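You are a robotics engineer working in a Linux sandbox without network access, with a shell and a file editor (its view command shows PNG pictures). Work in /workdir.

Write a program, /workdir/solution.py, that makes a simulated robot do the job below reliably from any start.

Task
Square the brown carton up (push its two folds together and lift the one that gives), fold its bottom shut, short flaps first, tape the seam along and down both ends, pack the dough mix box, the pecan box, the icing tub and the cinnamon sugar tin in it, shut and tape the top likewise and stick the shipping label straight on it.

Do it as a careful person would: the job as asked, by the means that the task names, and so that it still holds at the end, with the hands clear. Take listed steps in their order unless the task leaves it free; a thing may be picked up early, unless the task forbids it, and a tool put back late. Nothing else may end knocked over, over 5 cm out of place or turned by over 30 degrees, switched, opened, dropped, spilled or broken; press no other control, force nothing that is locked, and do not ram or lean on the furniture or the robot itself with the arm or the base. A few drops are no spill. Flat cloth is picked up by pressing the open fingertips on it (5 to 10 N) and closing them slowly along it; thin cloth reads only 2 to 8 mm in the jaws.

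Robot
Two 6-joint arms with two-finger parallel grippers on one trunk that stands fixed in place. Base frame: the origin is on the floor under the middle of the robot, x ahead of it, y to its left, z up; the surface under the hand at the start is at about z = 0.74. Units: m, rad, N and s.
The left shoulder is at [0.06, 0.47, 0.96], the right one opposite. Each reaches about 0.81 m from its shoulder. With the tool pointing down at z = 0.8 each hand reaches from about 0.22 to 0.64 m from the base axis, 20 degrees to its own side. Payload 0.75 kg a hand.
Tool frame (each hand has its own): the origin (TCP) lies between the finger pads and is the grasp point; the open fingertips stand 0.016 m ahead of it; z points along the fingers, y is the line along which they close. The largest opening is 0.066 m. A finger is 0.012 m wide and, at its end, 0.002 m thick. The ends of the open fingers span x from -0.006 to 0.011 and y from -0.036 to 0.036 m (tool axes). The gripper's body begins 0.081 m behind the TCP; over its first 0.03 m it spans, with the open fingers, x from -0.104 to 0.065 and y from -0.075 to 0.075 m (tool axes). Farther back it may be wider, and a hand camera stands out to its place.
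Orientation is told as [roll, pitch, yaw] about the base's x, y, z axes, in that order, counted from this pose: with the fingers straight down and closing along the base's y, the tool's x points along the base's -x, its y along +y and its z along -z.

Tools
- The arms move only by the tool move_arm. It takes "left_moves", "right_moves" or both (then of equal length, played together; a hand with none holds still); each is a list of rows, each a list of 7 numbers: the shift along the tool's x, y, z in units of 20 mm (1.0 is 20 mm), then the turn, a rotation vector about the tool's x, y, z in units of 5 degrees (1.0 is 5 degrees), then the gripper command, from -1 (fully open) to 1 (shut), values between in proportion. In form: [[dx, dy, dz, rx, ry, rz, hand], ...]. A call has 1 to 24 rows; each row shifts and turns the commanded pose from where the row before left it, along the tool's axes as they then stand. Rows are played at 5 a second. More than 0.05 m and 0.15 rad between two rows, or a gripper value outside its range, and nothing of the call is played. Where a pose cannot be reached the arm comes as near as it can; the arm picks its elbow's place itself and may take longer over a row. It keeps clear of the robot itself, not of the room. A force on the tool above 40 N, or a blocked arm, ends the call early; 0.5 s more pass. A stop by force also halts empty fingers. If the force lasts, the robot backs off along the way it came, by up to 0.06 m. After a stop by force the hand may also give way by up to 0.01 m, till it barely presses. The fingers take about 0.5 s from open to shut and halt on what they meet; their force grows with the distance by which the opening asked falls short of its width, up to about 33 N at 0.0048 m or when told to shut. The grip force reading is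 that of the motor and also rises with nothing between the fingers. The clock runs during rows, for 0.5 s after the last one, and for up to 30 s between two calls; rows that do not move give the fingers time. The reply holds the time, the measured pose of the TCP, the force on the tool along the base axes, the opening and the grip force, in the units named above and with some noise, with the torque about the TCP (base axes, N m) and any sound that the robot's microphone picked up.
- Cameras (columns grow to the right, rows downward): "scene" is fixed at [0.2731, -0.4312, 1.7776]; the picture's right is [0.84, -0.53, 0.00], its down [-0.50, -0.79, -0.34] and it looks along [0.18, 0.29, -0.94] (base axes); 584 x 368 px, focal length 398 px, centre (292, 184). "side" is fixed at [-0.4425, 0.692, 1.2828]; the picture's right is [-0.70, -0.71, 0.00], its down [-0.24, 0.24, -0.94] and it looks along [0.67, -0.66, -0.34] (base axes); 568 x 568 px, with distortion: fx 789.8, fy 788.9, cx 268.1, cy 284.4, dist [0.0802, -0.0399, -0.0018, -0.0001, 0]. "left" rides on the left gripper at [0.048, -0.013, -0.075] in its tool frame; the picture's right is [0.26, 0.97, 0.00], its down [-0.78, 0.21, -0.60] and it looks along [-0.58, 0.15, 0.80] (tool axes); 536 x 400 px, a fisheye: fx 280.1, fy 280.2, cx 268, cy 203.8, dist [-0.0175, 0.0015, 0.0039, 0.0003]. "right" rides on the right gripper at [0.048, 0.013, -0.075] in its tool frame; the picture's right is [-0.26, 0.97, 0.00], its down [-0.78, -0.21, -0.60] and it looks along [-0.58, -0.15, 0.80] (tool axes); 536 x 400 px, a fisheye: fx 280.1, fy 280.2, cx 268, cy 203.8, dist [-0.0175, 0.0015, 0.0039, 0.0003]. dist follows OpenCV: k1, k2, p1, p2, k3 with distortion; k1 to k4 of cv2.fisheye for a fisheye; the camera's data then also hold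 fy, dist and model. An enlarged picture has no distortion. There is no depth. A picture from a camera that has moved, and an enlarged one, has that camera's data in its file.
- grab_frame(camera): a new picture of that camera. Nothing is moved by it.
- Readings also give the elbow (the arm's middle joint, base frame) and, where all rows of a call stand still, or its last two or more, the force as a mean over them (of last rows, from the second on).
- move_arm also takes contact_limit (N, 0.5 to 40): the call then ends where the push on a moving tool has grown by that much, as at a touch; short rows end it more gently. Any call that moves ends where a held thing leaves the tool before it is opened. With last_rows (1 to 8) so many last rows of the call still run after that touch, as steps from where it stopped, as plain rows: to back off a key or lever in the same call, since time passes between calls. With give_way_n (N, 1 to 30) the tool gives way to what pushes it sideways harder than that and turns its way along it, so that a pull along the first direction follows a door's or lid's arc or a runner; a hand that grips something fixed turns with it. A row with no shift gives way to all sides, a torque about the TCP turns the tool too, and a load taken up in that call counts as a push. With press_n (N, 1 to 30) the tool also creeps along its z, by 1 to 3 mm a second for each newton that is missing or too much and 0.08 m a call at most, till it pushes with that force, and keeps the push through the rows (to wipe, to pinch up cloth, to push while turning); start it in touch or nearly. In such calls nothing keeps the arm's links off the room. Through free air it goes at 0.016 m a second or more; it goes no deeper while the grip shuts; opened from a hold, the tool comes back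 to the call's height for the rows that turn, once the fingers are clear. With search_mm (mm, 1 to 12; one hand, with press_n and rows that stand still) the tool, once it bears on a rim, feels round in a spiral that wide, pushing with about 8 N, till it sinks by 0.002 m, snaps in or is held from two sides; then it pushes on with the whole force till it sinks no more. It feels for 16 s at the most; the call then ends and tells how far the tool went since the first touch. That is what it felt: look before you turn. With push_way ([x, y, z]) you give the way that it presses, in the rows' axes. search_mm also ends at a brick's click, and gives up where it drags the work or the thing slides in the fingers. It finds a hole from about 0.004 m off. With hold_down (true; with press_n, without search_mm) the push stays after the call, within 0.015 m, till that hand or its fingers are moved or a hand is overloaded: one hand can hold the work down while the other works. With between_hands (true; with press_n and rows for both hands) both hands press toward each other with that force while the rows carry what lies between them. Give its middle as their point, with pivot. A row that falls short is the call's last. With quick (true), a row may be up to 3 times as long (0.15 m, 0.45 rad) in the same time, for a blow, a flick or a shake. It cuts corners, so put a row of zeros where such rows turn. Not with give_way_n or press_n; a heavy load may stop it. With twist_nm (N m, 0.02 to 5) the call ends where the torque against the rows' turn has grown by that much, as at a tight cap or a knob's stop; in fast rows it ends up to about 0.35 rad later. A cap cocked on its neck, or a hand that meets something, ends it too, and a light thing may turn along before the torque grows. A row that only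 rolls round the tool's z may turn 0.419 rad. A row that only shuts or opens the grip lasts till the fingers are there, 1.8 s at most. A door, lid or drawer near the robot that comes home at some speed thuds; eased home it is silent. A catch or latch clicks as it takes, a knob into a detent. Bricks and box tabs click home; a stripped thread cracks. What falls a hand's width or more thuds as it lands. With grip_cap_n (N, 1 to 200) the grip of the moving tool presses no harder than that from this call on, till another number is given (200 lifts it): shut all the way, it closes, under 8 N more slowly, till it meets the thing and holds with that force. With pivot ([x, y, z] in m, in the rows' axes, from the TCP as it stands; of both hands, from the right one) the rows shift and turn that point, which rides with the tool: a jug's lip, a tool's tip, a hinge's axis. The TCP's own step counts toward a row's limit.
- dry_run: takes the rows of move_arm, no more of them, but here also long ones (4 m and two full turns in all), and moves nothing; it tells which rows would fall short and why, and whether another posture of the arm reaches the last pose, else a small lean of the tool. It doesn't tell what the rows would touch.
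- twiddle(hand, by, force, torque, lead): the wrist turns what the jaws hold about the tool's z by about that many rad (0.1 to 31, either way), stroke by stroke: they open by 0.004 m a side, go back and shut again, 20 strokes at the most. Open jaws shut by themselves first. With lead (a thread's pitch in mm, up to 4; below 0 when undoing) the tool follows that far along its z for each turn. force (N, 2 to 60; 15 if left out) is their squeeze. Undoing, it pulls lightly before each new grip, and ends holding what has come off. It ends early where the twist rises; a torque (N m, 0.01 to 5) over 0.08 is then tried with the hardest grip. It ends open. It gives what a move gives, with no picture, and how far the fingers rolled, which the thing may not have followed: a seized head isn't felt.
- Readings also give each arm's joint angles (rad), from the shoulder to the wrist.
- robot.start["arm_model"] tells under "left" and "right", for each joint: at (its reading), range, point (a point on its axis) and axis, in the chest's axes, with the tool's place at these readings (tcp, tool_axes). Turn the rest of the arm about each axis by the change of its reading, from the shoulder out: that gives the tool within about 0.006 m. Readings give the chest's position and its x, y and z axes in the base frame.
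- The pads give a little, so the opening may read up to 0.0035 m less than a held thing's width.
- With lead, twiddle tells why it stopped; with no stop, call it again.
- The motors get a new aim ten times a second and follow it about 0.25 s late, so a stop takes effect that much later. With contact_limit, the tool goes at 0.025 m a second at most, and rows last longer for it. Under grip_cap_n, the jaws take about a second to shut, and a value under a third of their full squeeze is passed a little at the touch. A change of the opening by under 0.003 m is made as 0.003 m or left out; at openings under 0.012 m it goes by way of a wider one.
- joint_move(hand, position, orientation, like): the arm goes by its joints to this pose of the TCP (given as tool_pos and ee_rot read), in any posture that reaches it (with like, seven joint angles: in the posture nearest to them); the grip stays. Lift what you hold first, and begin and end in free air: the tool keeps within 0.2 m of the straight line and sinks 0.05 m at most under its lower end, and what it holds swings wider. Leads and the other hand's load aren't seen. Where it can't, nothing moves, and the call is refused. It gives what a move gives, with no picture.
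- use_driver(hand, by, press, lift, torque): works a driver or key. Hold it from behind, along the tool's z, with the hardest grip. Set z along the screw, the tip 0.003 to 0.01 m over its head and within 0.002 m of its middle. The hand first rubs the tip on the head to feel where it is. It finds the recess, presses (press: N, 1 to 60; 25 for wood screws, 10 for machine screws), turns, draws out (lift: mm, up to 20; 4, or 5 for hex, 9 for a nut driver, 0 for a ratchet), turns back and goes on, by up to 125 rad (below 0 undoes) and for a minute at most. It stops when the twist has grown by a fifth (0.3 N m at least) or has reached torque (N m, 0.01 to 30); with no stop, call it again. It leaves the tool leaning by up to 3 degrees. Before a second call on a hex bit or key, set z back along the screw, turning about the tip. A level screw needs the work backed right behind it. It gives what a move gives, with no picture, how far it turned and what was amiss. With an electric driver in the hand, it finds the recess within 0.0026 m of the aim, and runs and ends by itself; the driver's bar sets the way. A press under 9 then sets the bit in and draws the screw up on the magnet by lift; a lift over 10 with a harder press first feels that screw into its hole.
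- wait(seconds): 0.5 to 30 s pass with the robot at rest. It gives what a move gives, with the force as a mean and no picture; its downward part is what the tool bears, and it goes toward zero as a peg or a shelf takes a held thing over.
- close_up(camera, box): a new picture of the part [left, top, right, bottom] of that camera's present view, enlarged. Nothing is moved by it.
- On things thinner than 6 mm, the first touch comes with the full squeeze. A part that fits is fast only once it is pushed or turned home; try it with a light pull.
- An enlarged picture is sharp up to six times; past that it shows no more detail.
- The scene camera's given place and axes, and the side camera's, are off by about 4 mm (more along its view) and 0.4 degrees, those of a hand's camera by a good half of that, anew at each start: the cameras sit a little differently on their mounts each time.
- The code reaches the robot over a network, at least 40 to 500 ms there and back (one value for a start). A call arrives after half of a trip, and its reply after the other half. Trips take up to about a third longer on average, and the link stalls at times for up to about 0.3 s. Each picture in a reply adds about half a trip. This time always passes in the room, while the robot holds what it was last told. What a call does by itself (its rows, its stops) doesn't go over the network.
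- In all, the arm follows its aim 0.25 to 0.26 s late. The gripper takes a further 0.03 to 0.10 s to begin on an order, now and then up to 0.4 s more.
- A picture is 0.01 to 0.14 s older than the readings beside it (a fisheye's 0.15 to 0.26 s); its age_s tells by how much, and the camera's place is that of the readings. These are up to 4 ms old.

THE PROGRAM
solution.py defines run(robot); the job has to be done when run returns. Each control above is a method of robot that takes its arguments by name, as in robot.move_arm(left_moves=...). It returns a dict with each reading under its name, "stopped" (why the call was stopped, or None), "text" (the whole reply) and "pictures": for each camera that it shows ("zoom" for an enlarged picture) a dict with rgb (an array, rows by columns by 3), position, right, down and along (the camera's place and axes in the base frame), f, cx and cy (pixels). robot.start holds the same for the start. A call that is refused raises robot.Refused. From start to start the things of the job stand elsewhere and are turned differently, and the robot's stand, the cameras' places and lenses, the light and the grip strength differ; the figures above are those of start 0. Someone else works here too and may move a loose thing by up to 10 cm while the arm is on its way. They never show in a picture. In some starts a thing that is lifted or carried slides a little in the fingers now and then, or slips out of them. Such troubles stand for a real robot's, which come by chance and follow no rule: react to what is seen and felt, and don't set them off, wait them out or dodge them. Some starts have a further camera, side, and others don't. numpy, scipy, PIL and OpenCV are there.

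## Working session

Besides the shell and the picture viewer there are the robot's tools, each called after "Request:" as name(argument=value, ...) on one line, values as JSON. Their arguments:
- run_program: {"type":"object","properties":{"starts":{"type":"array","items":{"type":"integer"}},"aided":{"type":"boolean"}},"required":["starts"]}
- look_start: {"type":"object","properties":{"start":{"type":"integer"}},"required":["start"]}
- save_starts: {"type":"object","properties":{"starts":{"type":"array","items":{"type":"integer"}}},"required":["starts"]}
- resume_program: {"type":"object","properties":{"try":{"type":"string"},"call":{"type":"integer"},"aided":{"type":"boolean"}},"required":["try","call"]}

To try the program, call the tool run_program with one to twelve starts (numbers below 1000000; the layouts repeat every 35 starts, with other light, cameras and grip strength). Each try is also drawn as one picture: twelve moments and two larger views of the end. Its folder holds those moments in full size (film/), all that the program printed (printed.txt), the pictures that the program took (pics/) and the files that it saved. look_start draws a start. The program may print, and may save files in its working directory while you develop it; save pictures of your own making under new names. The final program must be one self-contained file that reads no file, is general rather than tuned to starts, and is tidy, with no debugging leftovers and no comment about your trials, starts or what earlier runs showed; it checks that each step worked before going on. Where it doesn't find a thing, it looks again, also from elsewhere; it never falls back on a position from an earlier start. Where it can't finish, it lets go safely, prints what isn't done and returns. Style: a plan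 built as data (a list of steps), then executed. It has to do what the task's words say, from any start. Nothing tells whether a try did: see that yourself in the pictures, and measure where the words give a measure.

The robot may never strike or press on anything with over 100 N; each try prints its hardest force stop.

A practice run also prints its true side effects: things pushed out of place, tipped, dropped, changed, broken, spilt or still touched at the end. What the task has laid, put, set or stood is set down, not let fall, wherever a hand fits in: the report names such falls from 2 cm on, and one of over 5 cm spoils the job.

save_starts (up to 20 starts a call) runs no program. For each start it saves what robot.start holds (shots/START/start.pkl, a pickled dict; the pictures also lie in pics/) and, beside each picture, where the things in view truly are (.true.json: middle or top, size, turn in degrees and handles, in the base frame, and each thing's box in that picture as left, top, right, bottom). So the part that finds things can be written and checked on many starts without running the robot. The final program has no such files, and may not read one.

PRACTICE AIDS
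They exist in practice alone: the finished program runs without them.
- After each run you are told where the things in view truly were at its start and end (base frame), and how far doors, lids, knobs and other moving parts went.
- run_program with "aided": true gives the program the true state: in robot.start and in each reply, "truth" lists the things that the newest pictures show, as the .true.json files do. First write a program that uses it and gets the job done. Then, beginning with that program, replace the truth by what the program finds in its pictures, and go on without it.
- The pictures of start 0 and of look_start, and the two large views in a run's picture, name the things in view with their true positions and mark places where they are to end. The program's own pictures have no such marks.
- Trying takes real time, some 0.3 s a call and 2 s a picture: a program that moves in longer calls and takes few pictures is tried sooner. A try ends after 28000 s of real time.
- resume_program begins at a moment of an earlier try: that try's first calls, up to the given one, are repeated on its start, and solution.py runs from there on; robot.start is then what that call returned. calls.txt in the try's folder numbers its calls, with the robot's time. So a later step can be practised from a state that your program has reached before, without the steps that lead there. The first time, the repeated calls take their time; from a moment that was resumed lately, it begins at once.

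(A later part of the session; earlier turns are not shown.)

```bash
cd /workdir && cat src/f_steps.py | sed -n 1,420p
```

```text
# The angle opened, the left hand's lean, the part of the carton's shift that is done, the push and the right hand's press.
UNFOLDING = np.array([(14, 24, 0, 22, -1), (24, 34, 0.2, 17, -1), (36, 45, 0.6, 13, -1), (48, 55, 0.9, 10, -1),
                      (60, 55, 1, 8, 2), (75, 55, 1, 5, 6), (90, 55, 1, 5, 13), (104, 55, 1, 5, 20)])
ATTEMPTS = 4
ACROSS = 0, -0.025, 0.025, -0.048, 0.048, -0.09, 0.09
TURNS = 0, 8, -8, 16, -16, 24
GAPING, FACING = 9, 46
GUN_WEIGHT, GUN_DROOP, GUN_ASIDE = 4, 4, 0.007
PADS = vec(0.004, 0, 0.009)
GUN_GRIP, GUN_ROLLER, GUN_SLANT = vec(-0.040, -0.017, -0.002), vec(0.142, -0.051, 0), 60
LABEL_GRIP, LABEL_ACROSS = vec(-0.069, 0, 0.077), -0.041
LABEL_PITCHES, LABEL_DROOP = (25, 30, 35, 40, 45), 11
LAYING = dict(ignore=('flaps',), touch=('carton',), gap=0.005)
GUN_BALLS = np.array([(11, 8, 0, 29), (62, 8, 0, 29), (36, 34, 0, 29), (36, -18, 0, 29), (100, -28, 0, 26),
                      (136, -43, 0, 24), (-90, -17, 0, 17), (-138, -17, 0, 17)]) / 1000


def unfolding(angle):
    return [np.interp(angle, UNFOLDING[:, 0], column) for column in UNFOLDING.T[1:]]


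def shifted(sleeve, shifts, angle):
    """Where the carton is at an angle, if it is shifted to the right once while it is low and once while it is high."""
    return sleeve.moved(unfolding(angle)[1] * shifts[0] + np.interp(angle, (55, 95), (0, shifts[1])))


def outer_tip(hand):
    """The fingertip of an open hand that is the farther from the other hand, in the tool's frame."""
    return TIP + vec(0, hand.side * 0.033, 0)


def tip(hand):
    return hand.p + hand.R @ outer_tip(hand)


def pad(hand, sleeve, point, lean, force=0, down=0, yaw=0):
    """The pose in which an open hand's outer fingertip is at a point beside the lying carton, and pushes toward it."""
    R = turn(UP, yaw) @ frame(leaning(hand.side * sleeve.u, lean), y=sleeve.u)
    return holding(point, R, OPEN, -hand.side * force * sleeve.u - down * UP, outer_tip(hand))


def gun_grasp(slant):
    """The tool's axes in the tape gun's, for fingers that slant toward the roller."""
    return frame(vec(np.sin(slant * DEG), 0, -np.cos(slant * DEG)), x=vec(1, 0, 0))


def label_grasp(skew, side, pitch):
    """The tool's axes in a level frame whose x runs along the label, away from its held end."""
    return turn(vec(0, 1, 0), pitch) @ frame(heading(skew), y=side * UP)


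class Job:
    """The steps of the job."""

    def __init__(self, robot):
        self.arms = Mover(robot)
        self.left, self.right = self.arms.hands
        self.eyes = Eyes(self.arms)
        self.room, self.park = self.arms.room, self.eyes.park
        self.attempt, self.place, self.floor, self.across = 0, None, {}, 0
        self.box, self.expected, self.seen, self.holding_shut = None, [], False, False
        self.held, self.gun_way, self.label_hold = {}, None, None

    def carry_out(self, steps):
        """Do the steps of one stage; after a mishap, draw back and begin the stage anew. Returns the last mishap, if all fails."""
        for self.attempt in range(ATTEMPTS):
            try:
                if self.attempt:
                    self.withdraw()
                for action, *arguments in steps:
                    action(self, *arguments)
                return None
            except (Unfinished, self.arms.robot.Refused) as error:
                mishap = error
                failed(error)
        return mishap

    def free_hands(self):
        return [self.right] if self.holding_shut else self.arms.hands

    def withdraw(self):
        """Stop pushing, let go of the carton, and draw the hands back and up, except one that keeps the flaps shut."""
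        arms, self.seen = self.arms, False
        arms.play({hand: [Pose(hand.p, hand.R, hand.goal.grip)] * 2 for hand in self.free_hands()})
        for hand in self.free_hands():
            if hand.weight and hand.width < 0.012:
                hand.carry()
            if hand.p[2] > 1.08:
                continue
            if not len(hand.load) and hand.goal.grip > jaw(0.02):
                arms.grip(hand, jaw(hand.width + 0.018), grip_cap_n=200)
            ends = [hand.goal.but(0.09 * unit(UP - back * hand.R[:, 2])) for back in ((0, 1) if hand.weight else (1, 3, 0))]
            arms.go(hand, max(ends, key=lambda end: min(0.1, hand.chain.nearest(end.p, end.R, hand.q)[1])), step=0.01)

    def move(self, *arguments, **options):
        self.seen = False
        stopped = self.arms.move(*arguments, **options)
        if stopped:
            raise Unfinished('a move was stopped: ' + stopped)

    def go(self, hand, way, **options):
        self.move(**{hand.name: way}, **options)

    def model(self, box, angles=()):
        """Put the carton into the room, with what is known of its flaps."""
        if angles:
            box.angles.update(angles)
        self.box, self.room['carton'], self.room['flaps'] = box, box.walls(), box.flaps()
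        return box

    def look(self, *hands):
        """See how the carton lies or stands, unless nothing has been done since the last look."""
        if not self.seen:
            self.model(self.eyes.carton(hands or self.free_hands(), self.box, *self.expected))
            self.seen, self.expected = True, []
        return self.box

    def approach(self, plan):
        """Take up the first poses of the planned ways; plan anew till a look from there finds the carton unmoved."""
        for last in (False, False, True):
            self.look()
            ways = plan()
            note('approach', *ways)
            self.arms.enter(*ways)
            if last or self.eyes.carton((), self.box).near(self.box):
                return ways
            self.seen = False

    def survey(self):
        self.eyes.survey()
        foot, facing = self.eyes.places[FLAT.name]
        self.box = Sleeve(foot + 0.085 * heading(facing + 90), facing, 2)
        self.place = max(0.39, self.box.c[0] - 0.08), -0.175

    def on_fold(self, sleeve, across, angle, lean=20, force=0, down=0):
        """The right hand's pose at the fold that rises: its tip in the crease, or under it if the carton gaped already."""
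        under = 0.018 * (sleeve.angle > GAPING)
        along, up = folds(angle)[2] + under * vec(min(0.36, 1 / np.tan(angle * DEG)), -1)
        return pad(self.right, sleeve, sleeve.at(along, up + 0.004 + self.floor[self.right], across), lean, force, down)

    def firmest(self, sleeve, across):
        """The hardest push that both arms can exert on the outer folds."""
        return MOST_GIVE / max(hand.give(point, sleeve.u) for hand, point in zip(self.arms.hands, sleeve.outer_folds(across)))

    def backstop(self, across, sleeve, shifts, first, yaw):
        """The left hand's way: down beside the left fold, and along with it while it leans away from the rising wall."""
        def pose(sleeve, angle, up=0, force=0):
            lean = max(first, unfolding(angle)[0] * (angle > GAPING))
            inward, rise = 0.066 * heading(lean)[:2] * (np.cos(yaw * DEG), 1)
            held_off = max(0, inward - (rise - 0.002) / np.tan(angle * DEG) + 0.004 / np.sin(angle * DEG)) * (angle > GAPING)
            return pad(self.left, sleeve, sleeve.at(0.12 + held_off, up + self.floor[self.left], across), lean, min(force, most), 0, yaw)

        now, u, most = max(2, sleeve.angle), self.box.u, self.firmest(sleeve, across)
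        return ([pose(self.box, now, up).but(out * u) for out, up in ((0.012, 0.09), (0.012, 0.01), (0.008, 0))]
                + [pose(self.box, now, force=4), pose(sleeve, now, -0.001, 4), pose(sleeve, now, -0.001, unfolding(now)[2])]
                + [pose(shifted(sleeve, shifts, g), g, np.interp(g, (14, 24, 48, 60), (0, 0.0035, 0.0035, 0.006)), force)
                   for g, _, _, force, _ in UNFOLDING if g > now])

    def lifter(self, across, sleeve, shifts, first):
        """The right hand's way: down beside the right fold, and up along its arc."""
        def pose(sleeve, force=0):
            return self.on_fold(sleeve, across, now, first if now <= GAPING else 20, min(force, most))

        now, most = sleeve.angle if sleeve.angle > GAPING else (1, 1.7, 0.4)[self.attempt % 3], self.firmest(sleeve, across)
        return ([pose(self.box).but(up * UP - out * self.box.u) for out, up in ((0.012, 0.08), (0.012, 0.004), (0.009, 0))]
                + [pose(self.box, 4), pose(sleeve, 4), pose(sleeve, unfolding(now)[2])]
                + [self.on_fold(shifted(sleeve, shifts, g), across, g, first if g < 20 else 20, min(force, most), down)
                   for g, _, _, force, down in UNFOLDING if g > now])

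    def placings(self):
        """Where the flat carton may be slid and turned to before it is opened, and where its folds are pushed, with their costs."""
        found = []
        for (cost, across, early, turned), pivot in itertools.product(choices(ACROSS, (0, 0.015, 0.03), TURNS), (-0.085, -0.29, 0.12)):
            sleeve = self.box.moved(early + 0.12 * abs(turned) * DEG, turned, pivot)
            cost += 4 * early + 0.4 * bool(turned) + 0.5 * (abs(across) > 0.05) + 0.02 * max(0, 22 - self.firmest(sleeve, across)) ** 2
            on_table = sleeve.outer_folds(across)[:, 0].min() > self.eyes.edge + 0.02
            if on_table and (self.clearance(sleeve.walls()) > 0.005 if turned else pivot == -0.085):
                found.append((cost, across, sleeve))
        return found

    def plan_unfolding(self):
        """The best ways for both hands, with the carton shifted clear of the feeder as it opens."""
        arms, found, rules = self.arms, [], dict(ignore=('carton', 'table'), gap=0.01)
        feeder = np.concatenate([block.corners() for block in self.room[FEEDER.name]])
        plans = itertools.product(self.placings(), choices((0, 0.03, 0.06, 0.09), (0, 0.04)))
        for cost, across, sleeve, middle, more in sorted(((a[0] + b[0] + 4 * b[1], *a[1:], *b[1:]) for a, b in plans), key=lambda plan: plan[0]):
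            if found and max(entry[0] for entry in found) > 3.3 - 1.5 * cost:
                break
            needed = max([0, sleeve.c[1] + 0.08] + [0.13 + p[2] - p @ sleeve.u for p in feeder - sleeve.c if abs(p @ sleeve.v) < 0.15])
            shared = across, sleeve, (middle, max(0, needed - middle) + more)
            rights = arms.ways(self.right, self.lifter, [(c, *shared, lean) for c, lean in choices((20, 12, 5))], **rules)
            options = [(c, *shared, *own) for c, *own in choices((24, 16, 34, 8, 45, 55), (0, 15, 30, 45))]
            lefts = rights and arms.ways(self.left, self.backstop, options, **rules)
            if lefts:
                found.append((lefts[0].merit + rights[0].merit - cost, lefts[0], rights[0]))
        if not found:
            raise Unfinished('there is no room for the hands at the folds')
        return max(found, key=lambda entry: entry[0])[1:]

    def unfold(self):
        """Push the two outer folds together, and lift the one that gives till the carton is past square."""
        arms, left, right = self.arms, self.left, self.right
        self.floor = {left: 0, right: 0}
        ways = self.approach(self.plan_unfolding)
        flat = self.box.angle <= GAPING
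        self.move(*(way.poses[1] for way in ways), step=0.015)
        arms.settle(left, right)
        for hand in arms.hands[:1 + flat]:
            if arms.feel(hand, -UP, 0.024) is None or tip(hand)[2] > TABLE + 0.008:
                raise Unfinished('the table is not felt beside the carton')
            self.floor[hand] = tip(hand)[2] - TABLE
        paths = self.backstop(*ways[0].option), self.lifter(*ways[1].option)
        self.move(*(path[2] for path in paths), step=0.005)
        arms.settle(right, within=0.001)
        self.move(*(path[3:6] for path in paths), step=0.003)
        self.across, self.box = ways[0].option[:2]
        span = np.linalg.norm(tip(left) - tip(right))
        see('pushed', 'scene', self.box.middle(), 0.3)
        for k in range(6, len(paths[0])):
            self.move(*(path[k] for path in paths), step=0.004 if k < 9 else 0.006, spin=1.5)
            if k in (7, 10): see('k%d %.4f' % (k, np.linalg.norm(tip(left) - tip(right)) - span), None)
            if flat and k == 7 and np.linalg.norm(tip(left) - tip(right)) > span - 0.004:
                self.move(*([path[6], path[5], path[4]] for path in paths), step=0.005)
                raise Unfinished('the fold does not give')
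        self.box = self.box.moved((self.on_fold(self.box, self.across, UNFOLDING[-1, 0]).p - right.p) @ self.box.u)
        self.room['carton'] = Sleeve(self.box.c, self.box.facing, UNFOLDING[-1, 0]).walls()

    def overbend(self):
        """Bend the opened carton further and hold it there, so that it springs back to square."""
        left, right, u = self.left, self.right, self.box.u

        def pose(angle, down=0, force=0):
            return self.on_fold(self.box, self.across, angle, force=force, down=down)

        self.go(right, pose(UNFOLDING[-1, 0], 28, 2), step=0.004)
        self.go(left, left.goal.but(0.04 * u + 0.1 * UP, push=NO_PUSH), step=0.012)
        self.park(left)
        self.go(right, [pose(angle, down, 2) for angle, down in ((112, 20), (120, 14), (128, 10), (135, 10))], step=0.005)
        self.arms.wait(10 + 5 * min(self.attempt, 2))
        see('held', None)
        self.go(right, [pose(angle, 4) for angle in (125, 112, 100)] + [pose(90)], step=0.008)
        self.go(right, [pose(90).but(0.025 * UP - 0.01 * u), pose(90).but(0.07 * UP - 0.02 * u)], step=0.008)
        if not 84 < self.look().angle < 100:
            raise Unfinished('the carton is not square')

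    def stand_up(self):
        """Take the lying carton by its uppermost near flap, and stand it on its far end at its place."""
        arms, hand = self.arms, self.right
        if isinstance(self.look(), Carton):
            return
        goal = Carton((*self.place, TABLE + WALL + self.box.beyond), FACING)

        def path(skew, side, aside, first, last):
            def pose(point, pitch, swung, grip):
                R = turn(UP, swung) @ turn(u, pitch) @ frame(turn(UP, skew) @ v, y=-side * UP)
                return holding(point, R, grip)

            sleeve = self.box
            u, v, (along, up) = sleeve.u, sleeve.v, folds(sleeve.angle)[2:].mean(0)
            edge, end = sleeve.at(along + aside, up + 0.004, -0.098), goal.at(aside, HALF_WIDE, FLAP / 2)
            poses = [pose(edge - 0.06 * v + 0.09 * UP, first, 0, OPEN), pose(edge - 0.055 * v + 0.02 * UP, first, 0, OPEN),
                     pose(edge, first, 0, OPEN), pose(edge + 0.004 * v + 0.02 * UP, first, 0, SHUT)]
            for part, back, height, tilt, pitch, swung in ((0.15, 0, 0.235, 0.3, 42, 0), (0.3, 0, 0.26, 0.6, 60, 0),
                                                           (0.45, 0, 0.265, 0.8, 80, 0.1), (0.8, 0.07, 0.235, 1, last + 6, 0.7)):
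                point = vec(*(edge + (end - edge) * part)[:2], TABLE + height + tilt * sleeve.beyond) - back * goal.v
                poses.append(pose(point, pitch, swung * (FACING - sleeve.facing), SHUT))
            foot = vec(*goal.at(aside, -HALF_WIDE)[:2], TABLE)
            poses += [pose(foot + turn(goal.u, -tilt) @ (end - foot) + up * UP, last + 0.3 * tilt, FACING - sleeve.facing, SHUT)
                      for tilt, up in ((20, 0.012), (14, 0.002), (7, 0.002), (0, 0.008))]
            clear = poses[-1].but(0.048 * UP, grip=OPEN)
            return poses + [clear, clear.but(0.03 * UP - 0.05 * goal.v)]

        options = choices((15, 25, 5, -10, 35), (1, -1), (-0.01, -0.04, 0.03), (25, 35), (91, 87, 83, 79))
        way, = self.approach(lambda: [arms.choose(hand, path, options, ignore=('carton',))])
        self.expected = [goal]
        self.park(self.left)
        arms.settle(hand, within=0.003)
        self.go(hand, way.poses[1:3], step=0.015)
        self.go(hand, way.poses[3], step=0.005)
        arms.grip(hand, SHUT)
        see('pinch', None)
        self.go(hand, way.poses[4:-2], step=0.012, spin=4)
        see('carried')
        arms.feel(hand, -UP, 0.025)
        see('down', None)
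        arms.grip(hand, OPEN)
        self.go(hand, way.poses[-2:], step=0.015)
        self.look_for(goal)

    def look_for(self, goal):
        """Check that the carton has been stood up or laid down as meant."""
        self.expected = [self.box]
        self.model(goal)
        if type(self.look()) is not type(goal):
            raise Unfinished('the carton has not turned over')

    def clamping(self, track, squeeze, options):
        """Ways for two fingertips that take the carton by its end walls, and lead it through places and axes."""
        def fingertip(end):
            def path(lean, away, roll):
                toward = turn(UP, away) @ vec(0, end, 0)
                R = frame(leaning(toward, lean), x=-UP) @ turn(UP, -end * roll)

                def pose(middle, axes, out, push=0):
                    u = end * axes[:, 1]
                    return holding(middle + (HALF_LONG + out) * u, axes @ R, SHUT, -push * u)

                return ([pose(*track[0], 0.05).but(0.04 * UP), pose(*track[0], 0.025), pose(*track[0], 0)]
                        + [pose(*stop, 0, squeeze) for stop in track]
                        + [pose(*track[-1], 0.02), pose(*track[-1], 0.05).but(0.04 * UP)])
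            return path

        return [self.arms.choose(hand, fingertip(hand.side), options, ignore=('carton', 'flaps')) for hand in self.arms.hands]

    def clamp(self, plan, goal):
        ways = self.approach(plan)
        self.expected = [goal()]
        self.move(*(way.poses[1] for way in ways))
        self.arms.settle(*self.arms.hands)
        self.move(*(way.poses[2:4] for way in ways), step=0.008)
        see('touch', None)
        self.move(*(way.poses[3:-2] for way in ways), step=0.006, spin=3)
        see('led', None)
        self.move(*(way.poses[-2:] for way in ways), step=0.008)
        self.look_for(goal())

    def sliding(self, box, goal):
        track = [(box.c + (goal.c - box.c) * t - 0.025 * UP, turn(UP, box.facing + (goal.facing - box.facing) * t))
                 for t in np.linspace(0, 1, 5)]
        return self.clamping(track, 5, choices((40, 32, 50), (0, -20, 20, -40), (0, 180)))

    def tipping(self, box):
        lever = vec(-HALF_WIDE - 0.048, 0, WALL + FLAP - 0.03)

        def stop(angle):
            R = turn(vec(0, 1, 0), angle)
            ahead = max(0, ((R - turn(vec(0, 1, 0), 50)) @ lever)[0])
            middle = box.at(0, -0.048 + ahead, TABLE - box.c[2] + (R @ lever)[2] + 0.003 * (angle > 0))
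            return middle, box.R @ turn(vec(0, 1, 0), min(angle, 48))

        return self.clamping([stop(angle) for angle in np.linspace(0, 90, 10)], 12,
                             [(0.01 * abs(away), 97, away, roll) for away in (0, -10, 10) for roll in range(-180, 180, 15)])

    def clearance(self, blocks):
        """How far some blocks keep from the feeder and the gun."""
        corners = np.concatenate([block.corners() for block in blocks])
        points = ((corners[:, None] + corners) / 2).reshape(-1, 3)
        return min(block.distance(points).min() for thing in (FEEDER, GUN) for block in self.room[thing.name])

    def swivel(self):
        """Slide and turn the carton to where both hands reach its ends with level fingers."""
        goals = [Carton(vec(*self.place, self.look().c[2]) + (0.01, aside, 0), 6, self.box.angles.values()) for aside in (0, -0.025, -0.05)]
        goal = max(goals, key=lambda goal: min(0.025, self.clearance(goal.walls() + goal.tipped().walls())))
        log('   goal', goal.c, self.clearance(goal.walls() + goal.tipped().walls()))
        self.clamp(lambda: self.sliding(self.box, goal), lambda: goal)

    def tip_over(self):
        """Lay the carton on its far wall, with its open top toward the robot."""
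        if isinstance(self.look(), Carton):
            self.clamp(lambda: self.tipping(self.box), lambda: self.box.tipped())

    def fold_short(self):
        """Fold both short flaps in, and wedge the right hand's fingers between their edges to keep them down."""
        arms, left, right, angles = self.arms, self.left, self.right, np.linspace(0, 97, 9)

        def two_tips(lean):
            box = self.box
            R = frame(leaning(box.u, lean), x=box.u)
            ready = holding(box.on(LEFT, min(0, box.angles[LEFT]), 0.066, 0.03), R, OPEN)
            poses = [holding(box.on(LEFT, a, 0.066), R, OPEN) for a in angles]
            return [ready.but(0.03 * UP + 0.01 * box.u), ready] + poses + [poses[-1].but(0.09 * box.u + 0.05 * UP)]

        def one_pad(lean, tilt):
            box = self.box
            R = frame(turn(box.u, -tilt) @ leaning(-box.u, lean), x=-box.v)
            pad = TIP + vec(0, 0.033 * np.sign(-box.u @ R[:, 1]), 0)
            ready = holding(box.on(RIGHT, min(0, box.angles[RIGHT]), 0.07, 0.02), R, OPEN, offset=pad)
            poses = [holding(box.on(RIGHT, a, 0.07), R, OPEN, offset=pad) for a in angles]
            wedge = holding(box.at(0, -0.005, -0.024), R, OPEN)
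            return [ready.but(0.045 * UP), ready] + poses + [wedge.but(0.012 * UP), wedge, wedge.but(-0.14 * R[:, 2])]

        def plan():
            rules = dict(ignore=('flaps',), touch=('carton',))
            return (arms.choose(right, one_pad, choices((8, 14), (12, 18, 6, 24)), **rules),
                    arms.choose(left, two_tips, choices((58, 52, 65, 72)), **rules))

        wedger, pusher = self.approach(plan)
        self.move(pusher.poses[1], wedger.poses[1], step=0.015)
        arms.settle(left, right, within=0.003)
        self.move(pusher.poses[2:11], wedger.poses[2:11], step=0.01)
        see('shorts')
        self.go(right, wedger.poses[11:13], step=0.005)
        self.go(left, pusher.poses[11], step=0.015)
        see('wedged')
        self.model(self.box, {LEFT: 95, RIGHT: 95})

    def fold_long(self):
        """Fold both long flaps over the short ones, and keep them shut with the left hand's two fingertips."""
        arms, left, right = self.arms, self.left, self.right
        box = self.model(self.look(left), {LEFT: 95, RIGHT: 95})
        u, v = box.u, box.v

        def pinch(lean, side):
            def pose(angle, back, grip):
                hinge, along, _ = box.flap(FAR, angle)
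                z = -along * np.cos(lean * DEG) - u * np.sin(lean * DEG)
                return holding(hinge + 0.038 * along + 0.072 * u - back * z, frame(z, x=-side * u), grip)

            now = box.angles[FAR]
            return ([pose(now, 0.09, jaw(0.05)), pose(now, 0, jaw(0.05))]
                    + [pose(a, 0, SHUT) for a in (*np.linspace(now, 64, 5)[1:], 52, 40)] + [pose(40, 0.09, jaw(0.03))])

        def finger(lean, away):
            def pose(angle, along=0.07, off=0.003):
                return holding(box.on(NEAR, angle, 0.062, off) + along * u, R, SHUT)

            toward, now = heading(box.facing + away), min(0, box.angles[NEAR])
            R = frame(leaning(toward, lean), x=toward)
```

```bash
cd /workdir && cat src/f_steps.py | sed -n 420,870p; cat src/g_plan.py src/h_run.py
```

```text
            R = frame(leaning(toward, lean), x=toward)
            return ([pose(now, off=0.03).but(0.05 * UP), pose(now, off=0.03)] + [pose(a) for a in (now, 15, 30, 45, 60, 75, 88)]
                    + [pose(88, -0.04), pose(90, -0.04, 0.08)])

        rules = dict(ignore=('flaps',), touch=('carton',), gap=0.01)
        bender = arms.choose(left, pinch, choices((52, 58, 46, 64, 70), (1, -1)), **rules)
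        closer = arms.choose(right, finger, choices((35, 28, 45), (210, 230, 190)), **rules)
        note('S3', bender, closer)
        arms.enter(bender)
        arms.settle(left, within=0.003)
        self.go(left, bender.poses[1], step=0.015)
        arms.grip(left, SHUT)
        see('pinch')
        self.go(left, bender.poses[2:6], spin=4)
        see('bent')
        arms.grip(right, SHUT)
        self.go(right, right.goal.but(-0.14 * right.goal.R[:, 2]), step=0.012)
        self.model(box, {FAR: 60})
        arms.enter(closer)
        self.go(right, closer.poses[1], step=0.015)
        self.move([bender.poses[k].but(push=-force * v) for k, force in zip((5, 5, 5, 5, 6, 7, 7), (0, 3, 4, 3, 1.5, 0, 0))],
                  closer.poses[2:9], step=0.01, spin=4)
        see('near')
        self.go(right, closer.poses[9], step=0.015)
        self.go(right, closer.poses[9].but(-0.006 * UP, push=-12 * UP), step=0.005)
        arms.grip(left, jaw(0.03))
        self.go(left, bender.poses[8], step=0.015)
        self.model(box, {NEAR: 90, FAR: 35})
        see('released')
        self.hold_shut(0.035)
        self.go(right, [closer.poses[9], closer.poses[10]], step=0.015)
        self.holding_shut = True
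        see('held')

    def hold_shut(self, aside):
        """Press both long flaps down with the left hand's two fingertips, coming from the side of one that stands up."""
        box, left = self.box, self.left

        def straddle(lean, along):
            R = frame(leaning(box.u, lean), x=box.u)
            return [holding(box.at(along, part * aside, up), R, OPEN)
                    for part, up in ((1, 0.095), (0.9, 0.055), (0.35, 0.038), (0, 0.02), (0, 0.002))]

        way = self.arms.choose(left, straddle, choices((50, 56, 44), (0.045, 0.06)), ignore=('flaps',), touch=('carton',), gap=0.01)
        self.arms.enter(way)
        self.go(left, way.poses[1:], step=0.01)
        self.go(left, way.poses[-1].but(-0.008 * UP, push=-14 * UP), step=0.005)
        self.model(box, dict.fromkeys(SIDES, 90))

    def splay(self):
        """Bend both long flaps outward: the right hand pinches the near one, and the left pushes the far one against it."""
        arms, left, right, angles = self.arms, self.left, self.right, (-12, -24, -36, -46, -54, -40, -25)

        def one_tip(lean, away, side):
            def pose(angle, off=-0.004, force=0):
                return holding(box.on(FAR, angle, 0.064, off) + 0.04 * box.u, R, SHUT, force * box.flap(FAR, angle)[2])

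            box = self.box
            toward = heading(box.facing + 90 + away)
            R = frame(leaning(toward, lean), x=side * toward)
            return ([pose(0, -0.035).but(0.06 * UP), pose(0, -0.035), pose(0, -0.012)]
                    + [pose(a, force=min(7, -0.3 * a) * (k < 5)) for k, a in enumerate(angles)] + [pose(-10).but(0.07 * UP)])

        def pinch(side, lean):
            def pose(angle, back, grip):
                hinge, along, _ = box.flap(NEAR, angle)
                z = -along * np.cos(lean * DEG) + box.u * np.sin(lean * DEG)
                return holding(hinge + 0.045 * along + 0.04 * box.u - back * z, frame(z, x=side * box.u), grip)

            box, now = self.box, self.box.angles[NEAR]
            return ([pose(now, 0.09, jaw(0.05)), pose(now, 0.05, jaw(0.05)), pose(now, 0, jaw(0.05))]
                    + [pose(min(a, now), 0, SHUT) for a in angles] + [pose(-25, 0.09, jaw(0.03))])

        def plan():
            rules = dict(touch=('carton', 'flaps'), gap=0.01)
            return arms.pair(arms.ways(left, one_tip, choices((45, 52, 60), (0, 15, 30), (1, -1)), **rules),
                             arms.ways(right, pinch, choices((1, -1), (10, 20, 0, 30)), **rules))

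        ways = self.approach(plan)
        self.move(*(way.poses[1:3] for way in ways), step=0.012)
        arms.grip(right, SHUT)
        see('in')
        self.move(*(way.poses[3:8] for way in ways), step=0.006, spin=3)
        see('wide')
        self.move(*(way.poses[8:10] for way in ways), step=0.01)
        arms.grip(right, jaw(0.03))
        self.move(*(way.poses[10] for way in ways), step=0.015)
        self.model(self.box, {FAR: -25, NEAR: -25})
        box = self.look()
        if max(box.angles[FAR], box.angles[NEAR]) > -12:
            raise Unfinished('the long flaps do not stay spread')

    def reach_for(self, hand, thing, plan):
        """Hover over a thing and look again, till it is still where it was seen last. Returns the way down to it."""
        way, moved = plan(*self.eyes.places[thing.name]), np.inf
        for _ in range(5):
            self.arms.enter(way)
            if moved < 0.012:
                self.arms.settle(hand, within=0.003)
                return way
            before = self.eyes.places[thing.name][0]
            foot, facing = self.eyes.again(thing, hand)
            way, moved = plan(foot, facing), np.linalg.norm(foot - before)
            if moved > 0.004: log('   MOVED', thing.name, foot - before)
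        raise Unfinished('the %s does not stay in its place' % thing.name)

    def check_grip(self, hand, thing, width):
        if not -0.008 < hand.width - width < 0.005:
            raise Unfinished('the %s is not in the %s hand' % (thing.name, hand.name))

    def pick(self, hand, good, leans):
        """Take one of the goods from where it stands."""
        arms, height = self.arms, good.size[2] - 0.02
        if hand.weight:
            return

        def grasp(lean):
            return frame(leaning(vec(1, 0, 0), lean), x=vec(1, 0, 0))

        def plan(foot, facing):
            def path(lean, yaw):
                down = holding(foot + height * UP, turn(UP, facing + yaw) @ grasp(lean), OPEN)
                return [down.but(-0.08 * down.R[:, 2]), down.but(-0.03 * down.R[:, 2]), down, down.but(0.09 * UP, grip=SHUT)]

            yaws = range(0, 360, 30 if good.round else 180)
            return arms.choose(hand, path, [(0.06 * k, lean, yaw) for k, lean in enumerate(leans) for yaw in yaws],
                               touch=(good.name,), ignore=('carton',) if isinstance(self.box, Sleeve) else (), gap=0.01)

        way = self.reach_for(hand, good, plan)
        self.go(hand, way.poses[1], step=0.012)
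        arms.settle(hand)
        self.go(hand, way.poses[2], step=0.008)
        arms.play({hand: [hand.goal.but(grip=SHUT)] * 7}, grip_cap_n=20)
        self.check_grip(hand, good, good.size[1])
        del self.room[good.name]
        R = grasp(way.option[0])
        self.held[hand] = good, R
        sole = TIP - height * UP @ R
        spots = [vec(x, 0, z) for x in np.linspace(-0.5, 0.5, 3) * (good.size[0] - good.size[1]) for z in (0.026, good.size[2] - 0.024)]
        hand.carry(np.array([(*(sole + spot @ R), good.size[1] / 2) for spot in spots]), good.weight, sole)
        self.go(hand, way.poses[3], step=0.012)
        self.check_grip(hand, good, good.size[1])

    def put(self, way, good):
        """Go down a way with one of the goods till it stands, let go, and go back up."""
        arms, hand = self.arms, way.hand
        arms.settle(hand, within=0.003)
        self.go(hand, way.poses[1:], step=0.01)
        self.check_grip(hand, good, good.size[1])
        if arms.feel(hand, -UP, 0.04) is None:
            raise Unfinished('the %s finds nothing to stand on' % good.name)
        hand.carry()
        arms.grip(hand, jaw(good.size[1] + 0.012), grip_cap_n=200)
        self.go(hand, [pose.but(grip=hand.goal.grip) for pose in way.poses[-2::-1]], step=0.015)
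        arms.grip(hand, OPEN)

    def set_aside(self, hand):
        """Stand what a hand holds on its waiting place on the deck."""
        good, grasp = self.held[hand]

        def path(yaw):
            down = holding(good.waiting + 0.012 * UP, turn(UP, yaw) @ grasp, SHUT, offset=hand.point)
            return [down.but(0.09 * UP), down.but(0.04 * UP), down]

        way = self.arms.choose(hand, path, [(0, yaw) for yaw in range(0, 360, 30)], touch=('stand',), width=good.size[1])
        self.arms.enter(way)
        self.put(way, good)
        self.eyes.note(good, good.waiting, way.option[0])

    def relay(self, good):
        """Bring one of the goods out of the carton's way, and within the right hand's reach."""
        if self.eyes.places[good.name][0][2] != DECK:
            self.pick(self.left, good, (15, -15, 25, -25, 35, -35, 45, -45))
            self.set_aside(self.left)

    def pack(self, good):
        """Set one of the goods into its quarter of the carton, tilted so that the hand keeps to the middle."""
        hand, (along, across) = self.right, good.berth
        self.park(self.left)
        self.pick(hand, good, (-12,))
        grasp = self.held[hand][1]

        def path(tilt):
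            def pose(part, height):
                R = turn(box.u, -np.sign(across) * tilt * part) @ turn(UP, box.facing + 90 * np.sign(along)) @ grasp
                return holding(box.at(along * (0.6 + 0.4 * part), across * part, height - WALL), R, SHUT, offset=hand.point)

            box = self.box
            return [pose(0.3, WALL + FLAP + 0.03), pose(0.5, 0.14), pose(1, 0.09), pose(1, 0.026)]

        def plan():
            return [self.arms.choose(hand, path, choices((12, 15, 9)), touch=('carton',), gap=0.005, width=good.size[1])]

        self.seen = not self.attempt
        self.put(*self.approach(plan), good)
        see('packed', 'scene')

    def fetch_gun(self):
        """Take the tape gun by its handle, and let it swing in the fingers till it hangs against its stop."""
        arms, hand = self.arms, self.right

        def plan(foot, facing):
            def path(skew, roll, slant):
                R = turn(UP, facing + skew) @ turn(vec(1, 0, 0), roll) @ gun_grasp(slant)
                grasp = holding(foot + turn(UP, facing) @ GUN_GRIP + 0.029 * UP, R, jaw(0.05), offset=PADS)
                return [grasp.but(0.09 * UP, grip=OPEN), grasp.but(0.05 * UP), grasp, grasp.but(0.04 * UP, grip=SHUT),
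                        grasp.but(0.16 * UP, grip=SHUT)]

            return arms.choose(hand, path, choices((0, -7, 7, -14, 14), (0, -6, 6), (15, 5)), touch=('table', GUN.name), gap=0.01)

        if hand.weight:
            return
        way = self.gun_way = self.reach_for(hand, GUN, plan)
        note('gun', way)
        self.go(hand, way.poses[1:3], step=0.01)
        arms.settle(hand)
        arms.play({hand: [hand.goal.but(grip=SHUT)] * 6})
        self.check_grip(hand, GUN, 0.023)
        self.go(hand, way.poses[3:], step=0.012)
        del self.room[GUN.name]
        self.held[hand] = GUN, gun_grasp(GUN_SLANT)
        self.carry_gun()
        self.go(hand, hand.goal.but(0.14 * UP, R=hand.goal.R @ turn(vec(0, 1, 0), 35)))
        arms.play({hand: [hand.goal] * 10}, grip_cap_n=14)
        arms.grip(hand, SHUT, grip_cap_n=200)
        self.check_grip(hand, GUN, 0.023)
        see('gun', P=hand.p)

    def carry_gun(self):
        grasp = gun_grasp(GUN_SLANT)
        self.right.carry(np.column_stack([(GUN_BALLS[:, :3] - GUN_GRIP) @ grasp + PADS, GUN_BALLS[:, 3]]), GUN_WEIGHT,
                         (GUN_ROLLER - GUN_GRIP) @ grasp + PADS)

    def tape(self):
        """Hold the long flaps shut, and run the gun up one end, along the seam and down the other end."""
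        arms, left, right = self.arms, self.left, self.right
        if not self.holding_shut:
            self.look()
            self.hold_shut(0)
            self.holding_shut = True
        box = self.box
        u, v, end, shift = box.u, box.v, HALF_LONG + 0.014, GUN_ASIDE * box.v
        idle, asides = [], [0.011, -0.022, 0.033, -0.044, 0.022]

        def fingertip(lean, away):
            toward = heading(box.facing + away)
            R = frame(leaning(toward, lean), x=toward)
            return [holding(box.at(0.06, 0.064, up), R, SHUT) for up in (0.04, -0.002)]

        def roller(along, up, tilt, push=NO_PUSH):
            R = turn(u, -GUN_DROOP) @ frame(-v, x=turn(v, tilt) @ -UP) @ gun_grasp(GUN_SLANT)
            return holding(box.at(along, 0, up) + shift, R, SHUT, push, right.point)

        def on_top(along):
            return along, 0.014, np.interp(along, (-end, -0.04, 0.08), (first, middle, -30))

        def stroke(*tilts):
            nonlocal first, middle, last
            first, middle, last = tilts
            return ([roller(-end - 0.005, 0.028, first), roller(-end - 0.025, 0.01, first), roller(-end - 0.025, -0.038, first),
                     roller(-end + 0.02, -0.038, first)] + [roller(*on_top(a)) for a in np.linspace(-0.11, end + 0.015, 7)]
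                    + [roller(end, 0, last), roller(end - 0.02, -0.045, last), roller(end + 0.03, -0.045, last + 15),
                       roller(end + 0.06, 0.05, last + 25)])

        def press(station, push, follow=0.8):
            """Press the roller on at a station, and let the track follow the surface. Tells whether tape was drawn."""
            arms.heard = ''
            self.go(right, roller(*station, push), step=0.006, spin=3)
            shift[:] -= follow * unit(push) * (unit(push) @ right.lag()) if follow else 0
            drawn = arms.heard.count('rip')
            tell('%.3f %.3f' % station[:2])
            return drawn

        def lay(stations, push, enough=np.inf):
            """Roll along stations; where no tape is drawn for a while, go back and try beside the track."""
            while stations:
                idle.append(stations.pop(0))
                if press(idle[-1], push):
                    idle[:-1], enough = [], enough - 1
                elif len(idle) > 3 and enough > 0:
                    if not asides:
                        raise Unfinished('the tape does not stick')
                    self.go(right, right.goal.but(-0.008 * unit(push), push=NO_PUSH), step=0.006)
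                    shift[:] += asides.pop(0) * v
                    self.go(right, roller(*idle[0]).but(-0.008 * unit(push)), step=0.01)
                    stations[:0], idle[:] = idle, []

        first = middle = last = 0
        rules = dict(ignore=('flaps', 'carton'))
        bracer = arms.choose(left, fingertip, choices((48, 42, 55), (45, 55, 35, 65)), gap=0.005, **rules)
        runner = arms.choose(right, stroke, choices((-4, -12), (-15, -22), (-70, -62)), width=0.022, **rules)
        note('tape', bracer, runner)
        stroke(*runner.option)
        arms.enter(runner)
        self.go(right, runner.poses[0])
        arms.settle(right)
        self.go(right, runner.poses[1:3], step=0.015)
        self.go(left, left.goal.but(push=-50 * UP - 2 * u))
        reached = arms.feel(right, u, 0.06)
        if reached is None:
            raise Unfinished('the roller does not meet the carton')
        shift += u * (reached - 0.025)
        lay([(-end, -0.038, first)] * 4, 9.5 * u, 1)
        idle.clear()
        lay([(-end, up, first) for up in (-0.029, -0.02, -0.01, 0)], 9.5 * u, 1)
        press((-end + 0.004, 0.018, first), 4 * u, 0)
        press((-end + 0.016, 0.019, first), NO_PUSH, 0)
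        press(on_top(-0.12), -22 * UP)
        idle.clear()
        lay([on_top(along) for along in np.arange(-0.12, -0.03, 0.014)], -22 * UP)
        self.holding_shut = False
        self.go(left, left.goal.but(0.05 * UP, push=NO_PUSH), step=0.015)
        arms.grip(left, SHUT)
        self.go(left, bracer.poses, step=0.015)
        lay([on_top(along) for along in np.arange(-0.022, 0.07, 0.014)], -22 * UP)
        self.go(left, left.goal.but(push=-50 * UP + 2 * u))
        for along in np.arange(0.07, 0.17, 0.006):
            press(on_top(along), -22 * UP, 0)
            if right.lag()[2] > 0.005:
                break
            shift[2] -= 0.5 * right.lag()[2]
        drawn = sum(press((along, up, tilt), push, 0) for up, tilt, push in (
            (0.008, -40, -10 * UP - 2 * u), (0.004, -50, -4 * UP - 4 * u), (0.002, -60, -7 * u)))
        drawn += sum(press((along, 0.002, last), -9.5 * u) for _ in range(2))
        idle.clear()
        lay([(along, up, last) for up in (0.002, -0.008, -0.018, -0.026)], -9.5 * u, 2 - drawn)
        self.go(right, [roller(along + out, up, tilt) for out, up, tilt in (
            (0.02, -0.026, last), (0.04, -0.026, -50), (0.06, -0.02, -45), (0.07, 0.09, -45))], step=0.012)
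        self.go(left, bracer.poses[0].but(0.05 * UP), step=0.015)
        tell('off')
        self.park(left, right)
        if not self.eyes.taped(box):
            raise Unfinished('the seam is not taped all along')

    def return_gun(self):
        """Lay the tape gun back where it was taken from."""
        arms, hand, way = self.arms, self.right, self.gun_way
        if hand.weight:
            arms.travel(hand, way.q[4])
            self.go(hand, way.poses[3], step=0.01)
            arms.go(hand, way.poses[2].but(0.003 * UP, grip=SHUT), step=0.005)
            hand.carry()
            arms.grip(hand, jaw(0.05))
            self.go(hand, way.poses[1::-1], step=0.01)
        self.eyes.again(GUN, hand)

    def fetch_label(self):
        """Pinch the label's free end with the left hand, and peel it off the feeder."""
        arms, hand = self.arms, self.left

        def plan(foot, facing):
            def path(skew, side, pitch):
                back, rise = -heading(facing), 0.024 * np.sin(pitch * DEG)
                at = holding(foot + turn(UP, facing) @ LABEL_GRIP, turn(UP, facing) @ label_grasp(skew, side, pitch), jaw(0.03))
                return ([at.but(0.06 * UP - 0.05 * at.R[:, 2], grip=OPEN), at.but(0.02 * back), at, at.but(rise * UP, grip=SHUT)]
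                        + [at.but(up * UP + out * back, grip=SHUT) for up, out in ((0.03, 0), (0.055, 0.02), (0.1, 0.04), (0.16, 0.04))])

            return arms.choose(hand, path, options, touch=(FEEDER.name,), gap=0.01)

        if len(hand.load):
            return
        self.look()
        layings = arms.ways(hand, self.laying, choices((0, 12, -12, 24, -24, -36, -48), (1, -1), LABEL_PITCHES), **LAYING)
        holds = {way.option[:2]: way.merit for way in reversed(layings)}
        options = [(cost - merit, *hold, pitch) for hold, merit in holds.items() for cost, pitch in choices((20, 30, 40))]
        self.park(self.right)
        way = self.reach_for(hand, FEEDER, plan)
        note('label', way)
        for pose in way.poses[1:3]:
            self.go(hand, pose, step=0.008)
            arms.settle(hand)
        arms.play({hand: [way.poses[3]] * 4})
        see('pinched', 'scene', hand.p, 0.12)
        hold = self.label_hold = way.option[:2]
        hand.carry(np.array([(*(TIP + vec(ahead, 0, -0.3 * ahead) @ label_grasp(*hold, 0)), 0.04) for ahead in (0.03, 0.07)]))
        self.go(hand, way.poses[4:], step=0.005)
        self.seen = True

    def laying(self, skew, side, pitch, turned=0, shift=0):
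        """The left hand's way with the label: down on an arc round its far end, and back out."""
        R = turn(UP, self.box.facing - 90 + turned) @ label_grasp(skew, side, pitch)
        arc = [0.1 * heading(angle)[:2] + (-0.057, 0.003) for angle in np.linspace(pitch + LABEL_DROOP, 10, 4)]
        track = [arc[0] + (0, 0.075), arc[0] + (0, 0.028), *arc, (0.093, 0.02), (0.103, 0.08)]
        return [holding(self.box.at(along, LABEL_ACROSS, up) + shift, R, SHUT) for along, up in track]

    def lay_label(self):
        """Line the label up over the near flap, lower its far end onto it, lay the rest down, and slip the finger out."""
        arms, hand = self.arms, self.left
        options = [(cost, *self.label_hold, pitch) for cost, pitch in choices(LABEL_PITCHES)]
        way, = self.approach(lambda: [arms.choose(hand, self.laying, options, **LAYING)])
        box, turned, shift = self.box, 0, np.zeros(3)
        meant = way.poses[1].p + way.poses[1].R @ TIP - 0.014 * leaning(box.u, 90 - way.option[2])
        for _ in range(4):
            poses = self.laying(*way.option, turned, shift)
            self.go(hand, poses[1], step=0.01)
            arms.settle(hand)
            found = self.eyes.label(meant, box.facing - 90, way.option[2] + LABEL_DROOP)
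            if found is None:
                hand.carry()
                raise Unfinished('the label is not in the hand')
            off, askew = meant - found[0], box.facing - 90 - found[1]
            if abs(askew) < 1.5 and np.linalg.norm(off) < 0.003:
                break
            turned, shift = turned + askew, shift + off
        self.go(hand, poses[2:-2], step=0.005)
        see('laid', 'scene', box.c, 0.16)
        self.eyes.labelled = True
        hand.carry()
        arms.grip(hand, jaw(0.012))
        self.go(hand, poses[-2].but(grip=hand.goal.grip), step=0.004)
        self.go(hand, poses[-1].but(grip=hand.goal.grip))

    def smooth_label(self):
        """Press the label on from end to end, and check that it is straight."""
        arms, hand = self.arms, self.right

        def path(lean, side):
            box = self.box
            R = frame(leaning(-box.u, lean), x=side * box.u)
            return [holding(box.at(along, LABEL_ACROSS, up), R, jaw(0.04)) for along, up in (
                (-0.038, 0.08), (-0.038, 0.016), (0, 0.016), (0.038, 0.016), (0.038, 0.08))]

        way, = self.approach(lambda: [arms.choose(hand, path, choices((15, 25, 5, 35), (1, -1)), touch=('carton', 'flaps'))])
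        for pose in way.poses[1:4]:
            self.go(hand, pose, step=0.01)
            arms.settle(hand, within=0.003)
            if arms.feel(hand, -UP, 0.026) is None:
                raise Unfinished('the label is not felt')
            self.go(hand, [hand.goal.but(push=-10 * UP)] * 5)
            see('pressed', None)
            self.go(hand, pose, step=0.01)
        self.go(hand, way.poses[4])
        self.park(*arms.hands)
        found = self.eyes.label(self.box.at(0.057, LABEL_ACROSS, 0.005), self.box.facing - 90, 0)
        if found is None or abs(found[1] + 90 - self.box.facing) > 6:
            raise Unfinished('the label does not lie straight on the carton')

    def let_go(self):
        """Put down whatever the hands still hold, open them and take them away."""
        self.holding_shut = False
        self.withdraw()
        for hand in self.arms.hands:
            if hand.weight and self.held[hand][0] is GUN:
                self.return_gun()
            elif hand.weight:
                self.set_aside(hand)
            hand.carry()
            self.arms.grip(hand, OPEN)
            self.park(hand)


PLAN = [('look round', (Job.survey,)),
        *(('set the %s aside' % good.name, (Job.relay, good)) for good in GOODS),
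        ('square the carton', (Job.unfold,), (Job.overbend,)),
        ('stand it bottom up', (Job.stand_up,)),
        ('fold the bottom', (Job.fold_short,), (Job.fold_long,)),
        ('tape the bottom', (Job.look,), (Job.fetch_gun,), (Job.tape,)),
        ('lay the tape gun down', (Job.return_gun,)),
        ('turn the carton to face the robot', (Job.swivel,)),
        ('lay it on its side', (Job.tip_over,)),
        ('stand it top up', (Job.stand_up,)),
        ('open the top wide', (Job.splay,)),
        *(('pack the %s' % good.name, (Job.pack, good)) for good in GOODS),
        ('fold the top', (Job.fold_short,), (Job.fold_long,)),
        ('tape the top', (Job.look,), (Job.fetch_gun,), (Job.tape,)),
        ('put the tape gun back', (Job.return_gun,)),
        ('stick the label on', (Job.fetch_label,), (Job.lay_label,)),
        ('press the label down', (Job.smooth_label,)),
        ('take the hands away', (Job.let_go,))]


def run(robot):
    job = Job(robot)
    for k, (name, *steps) in enumerate(PLAN):
        mishap = job.carry_out(steps)
        if mishap:
            job.carry_out(PLAN[-1][1:])
            print('Could not %s: %s.' % (name, mishap))
            print('Not done: %s.' % '; '.join(stage[0] for stage in PLAN[k:-1] or PLAN[k:]))
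            return
    print('The carton is packed, taped and labelled.')
```

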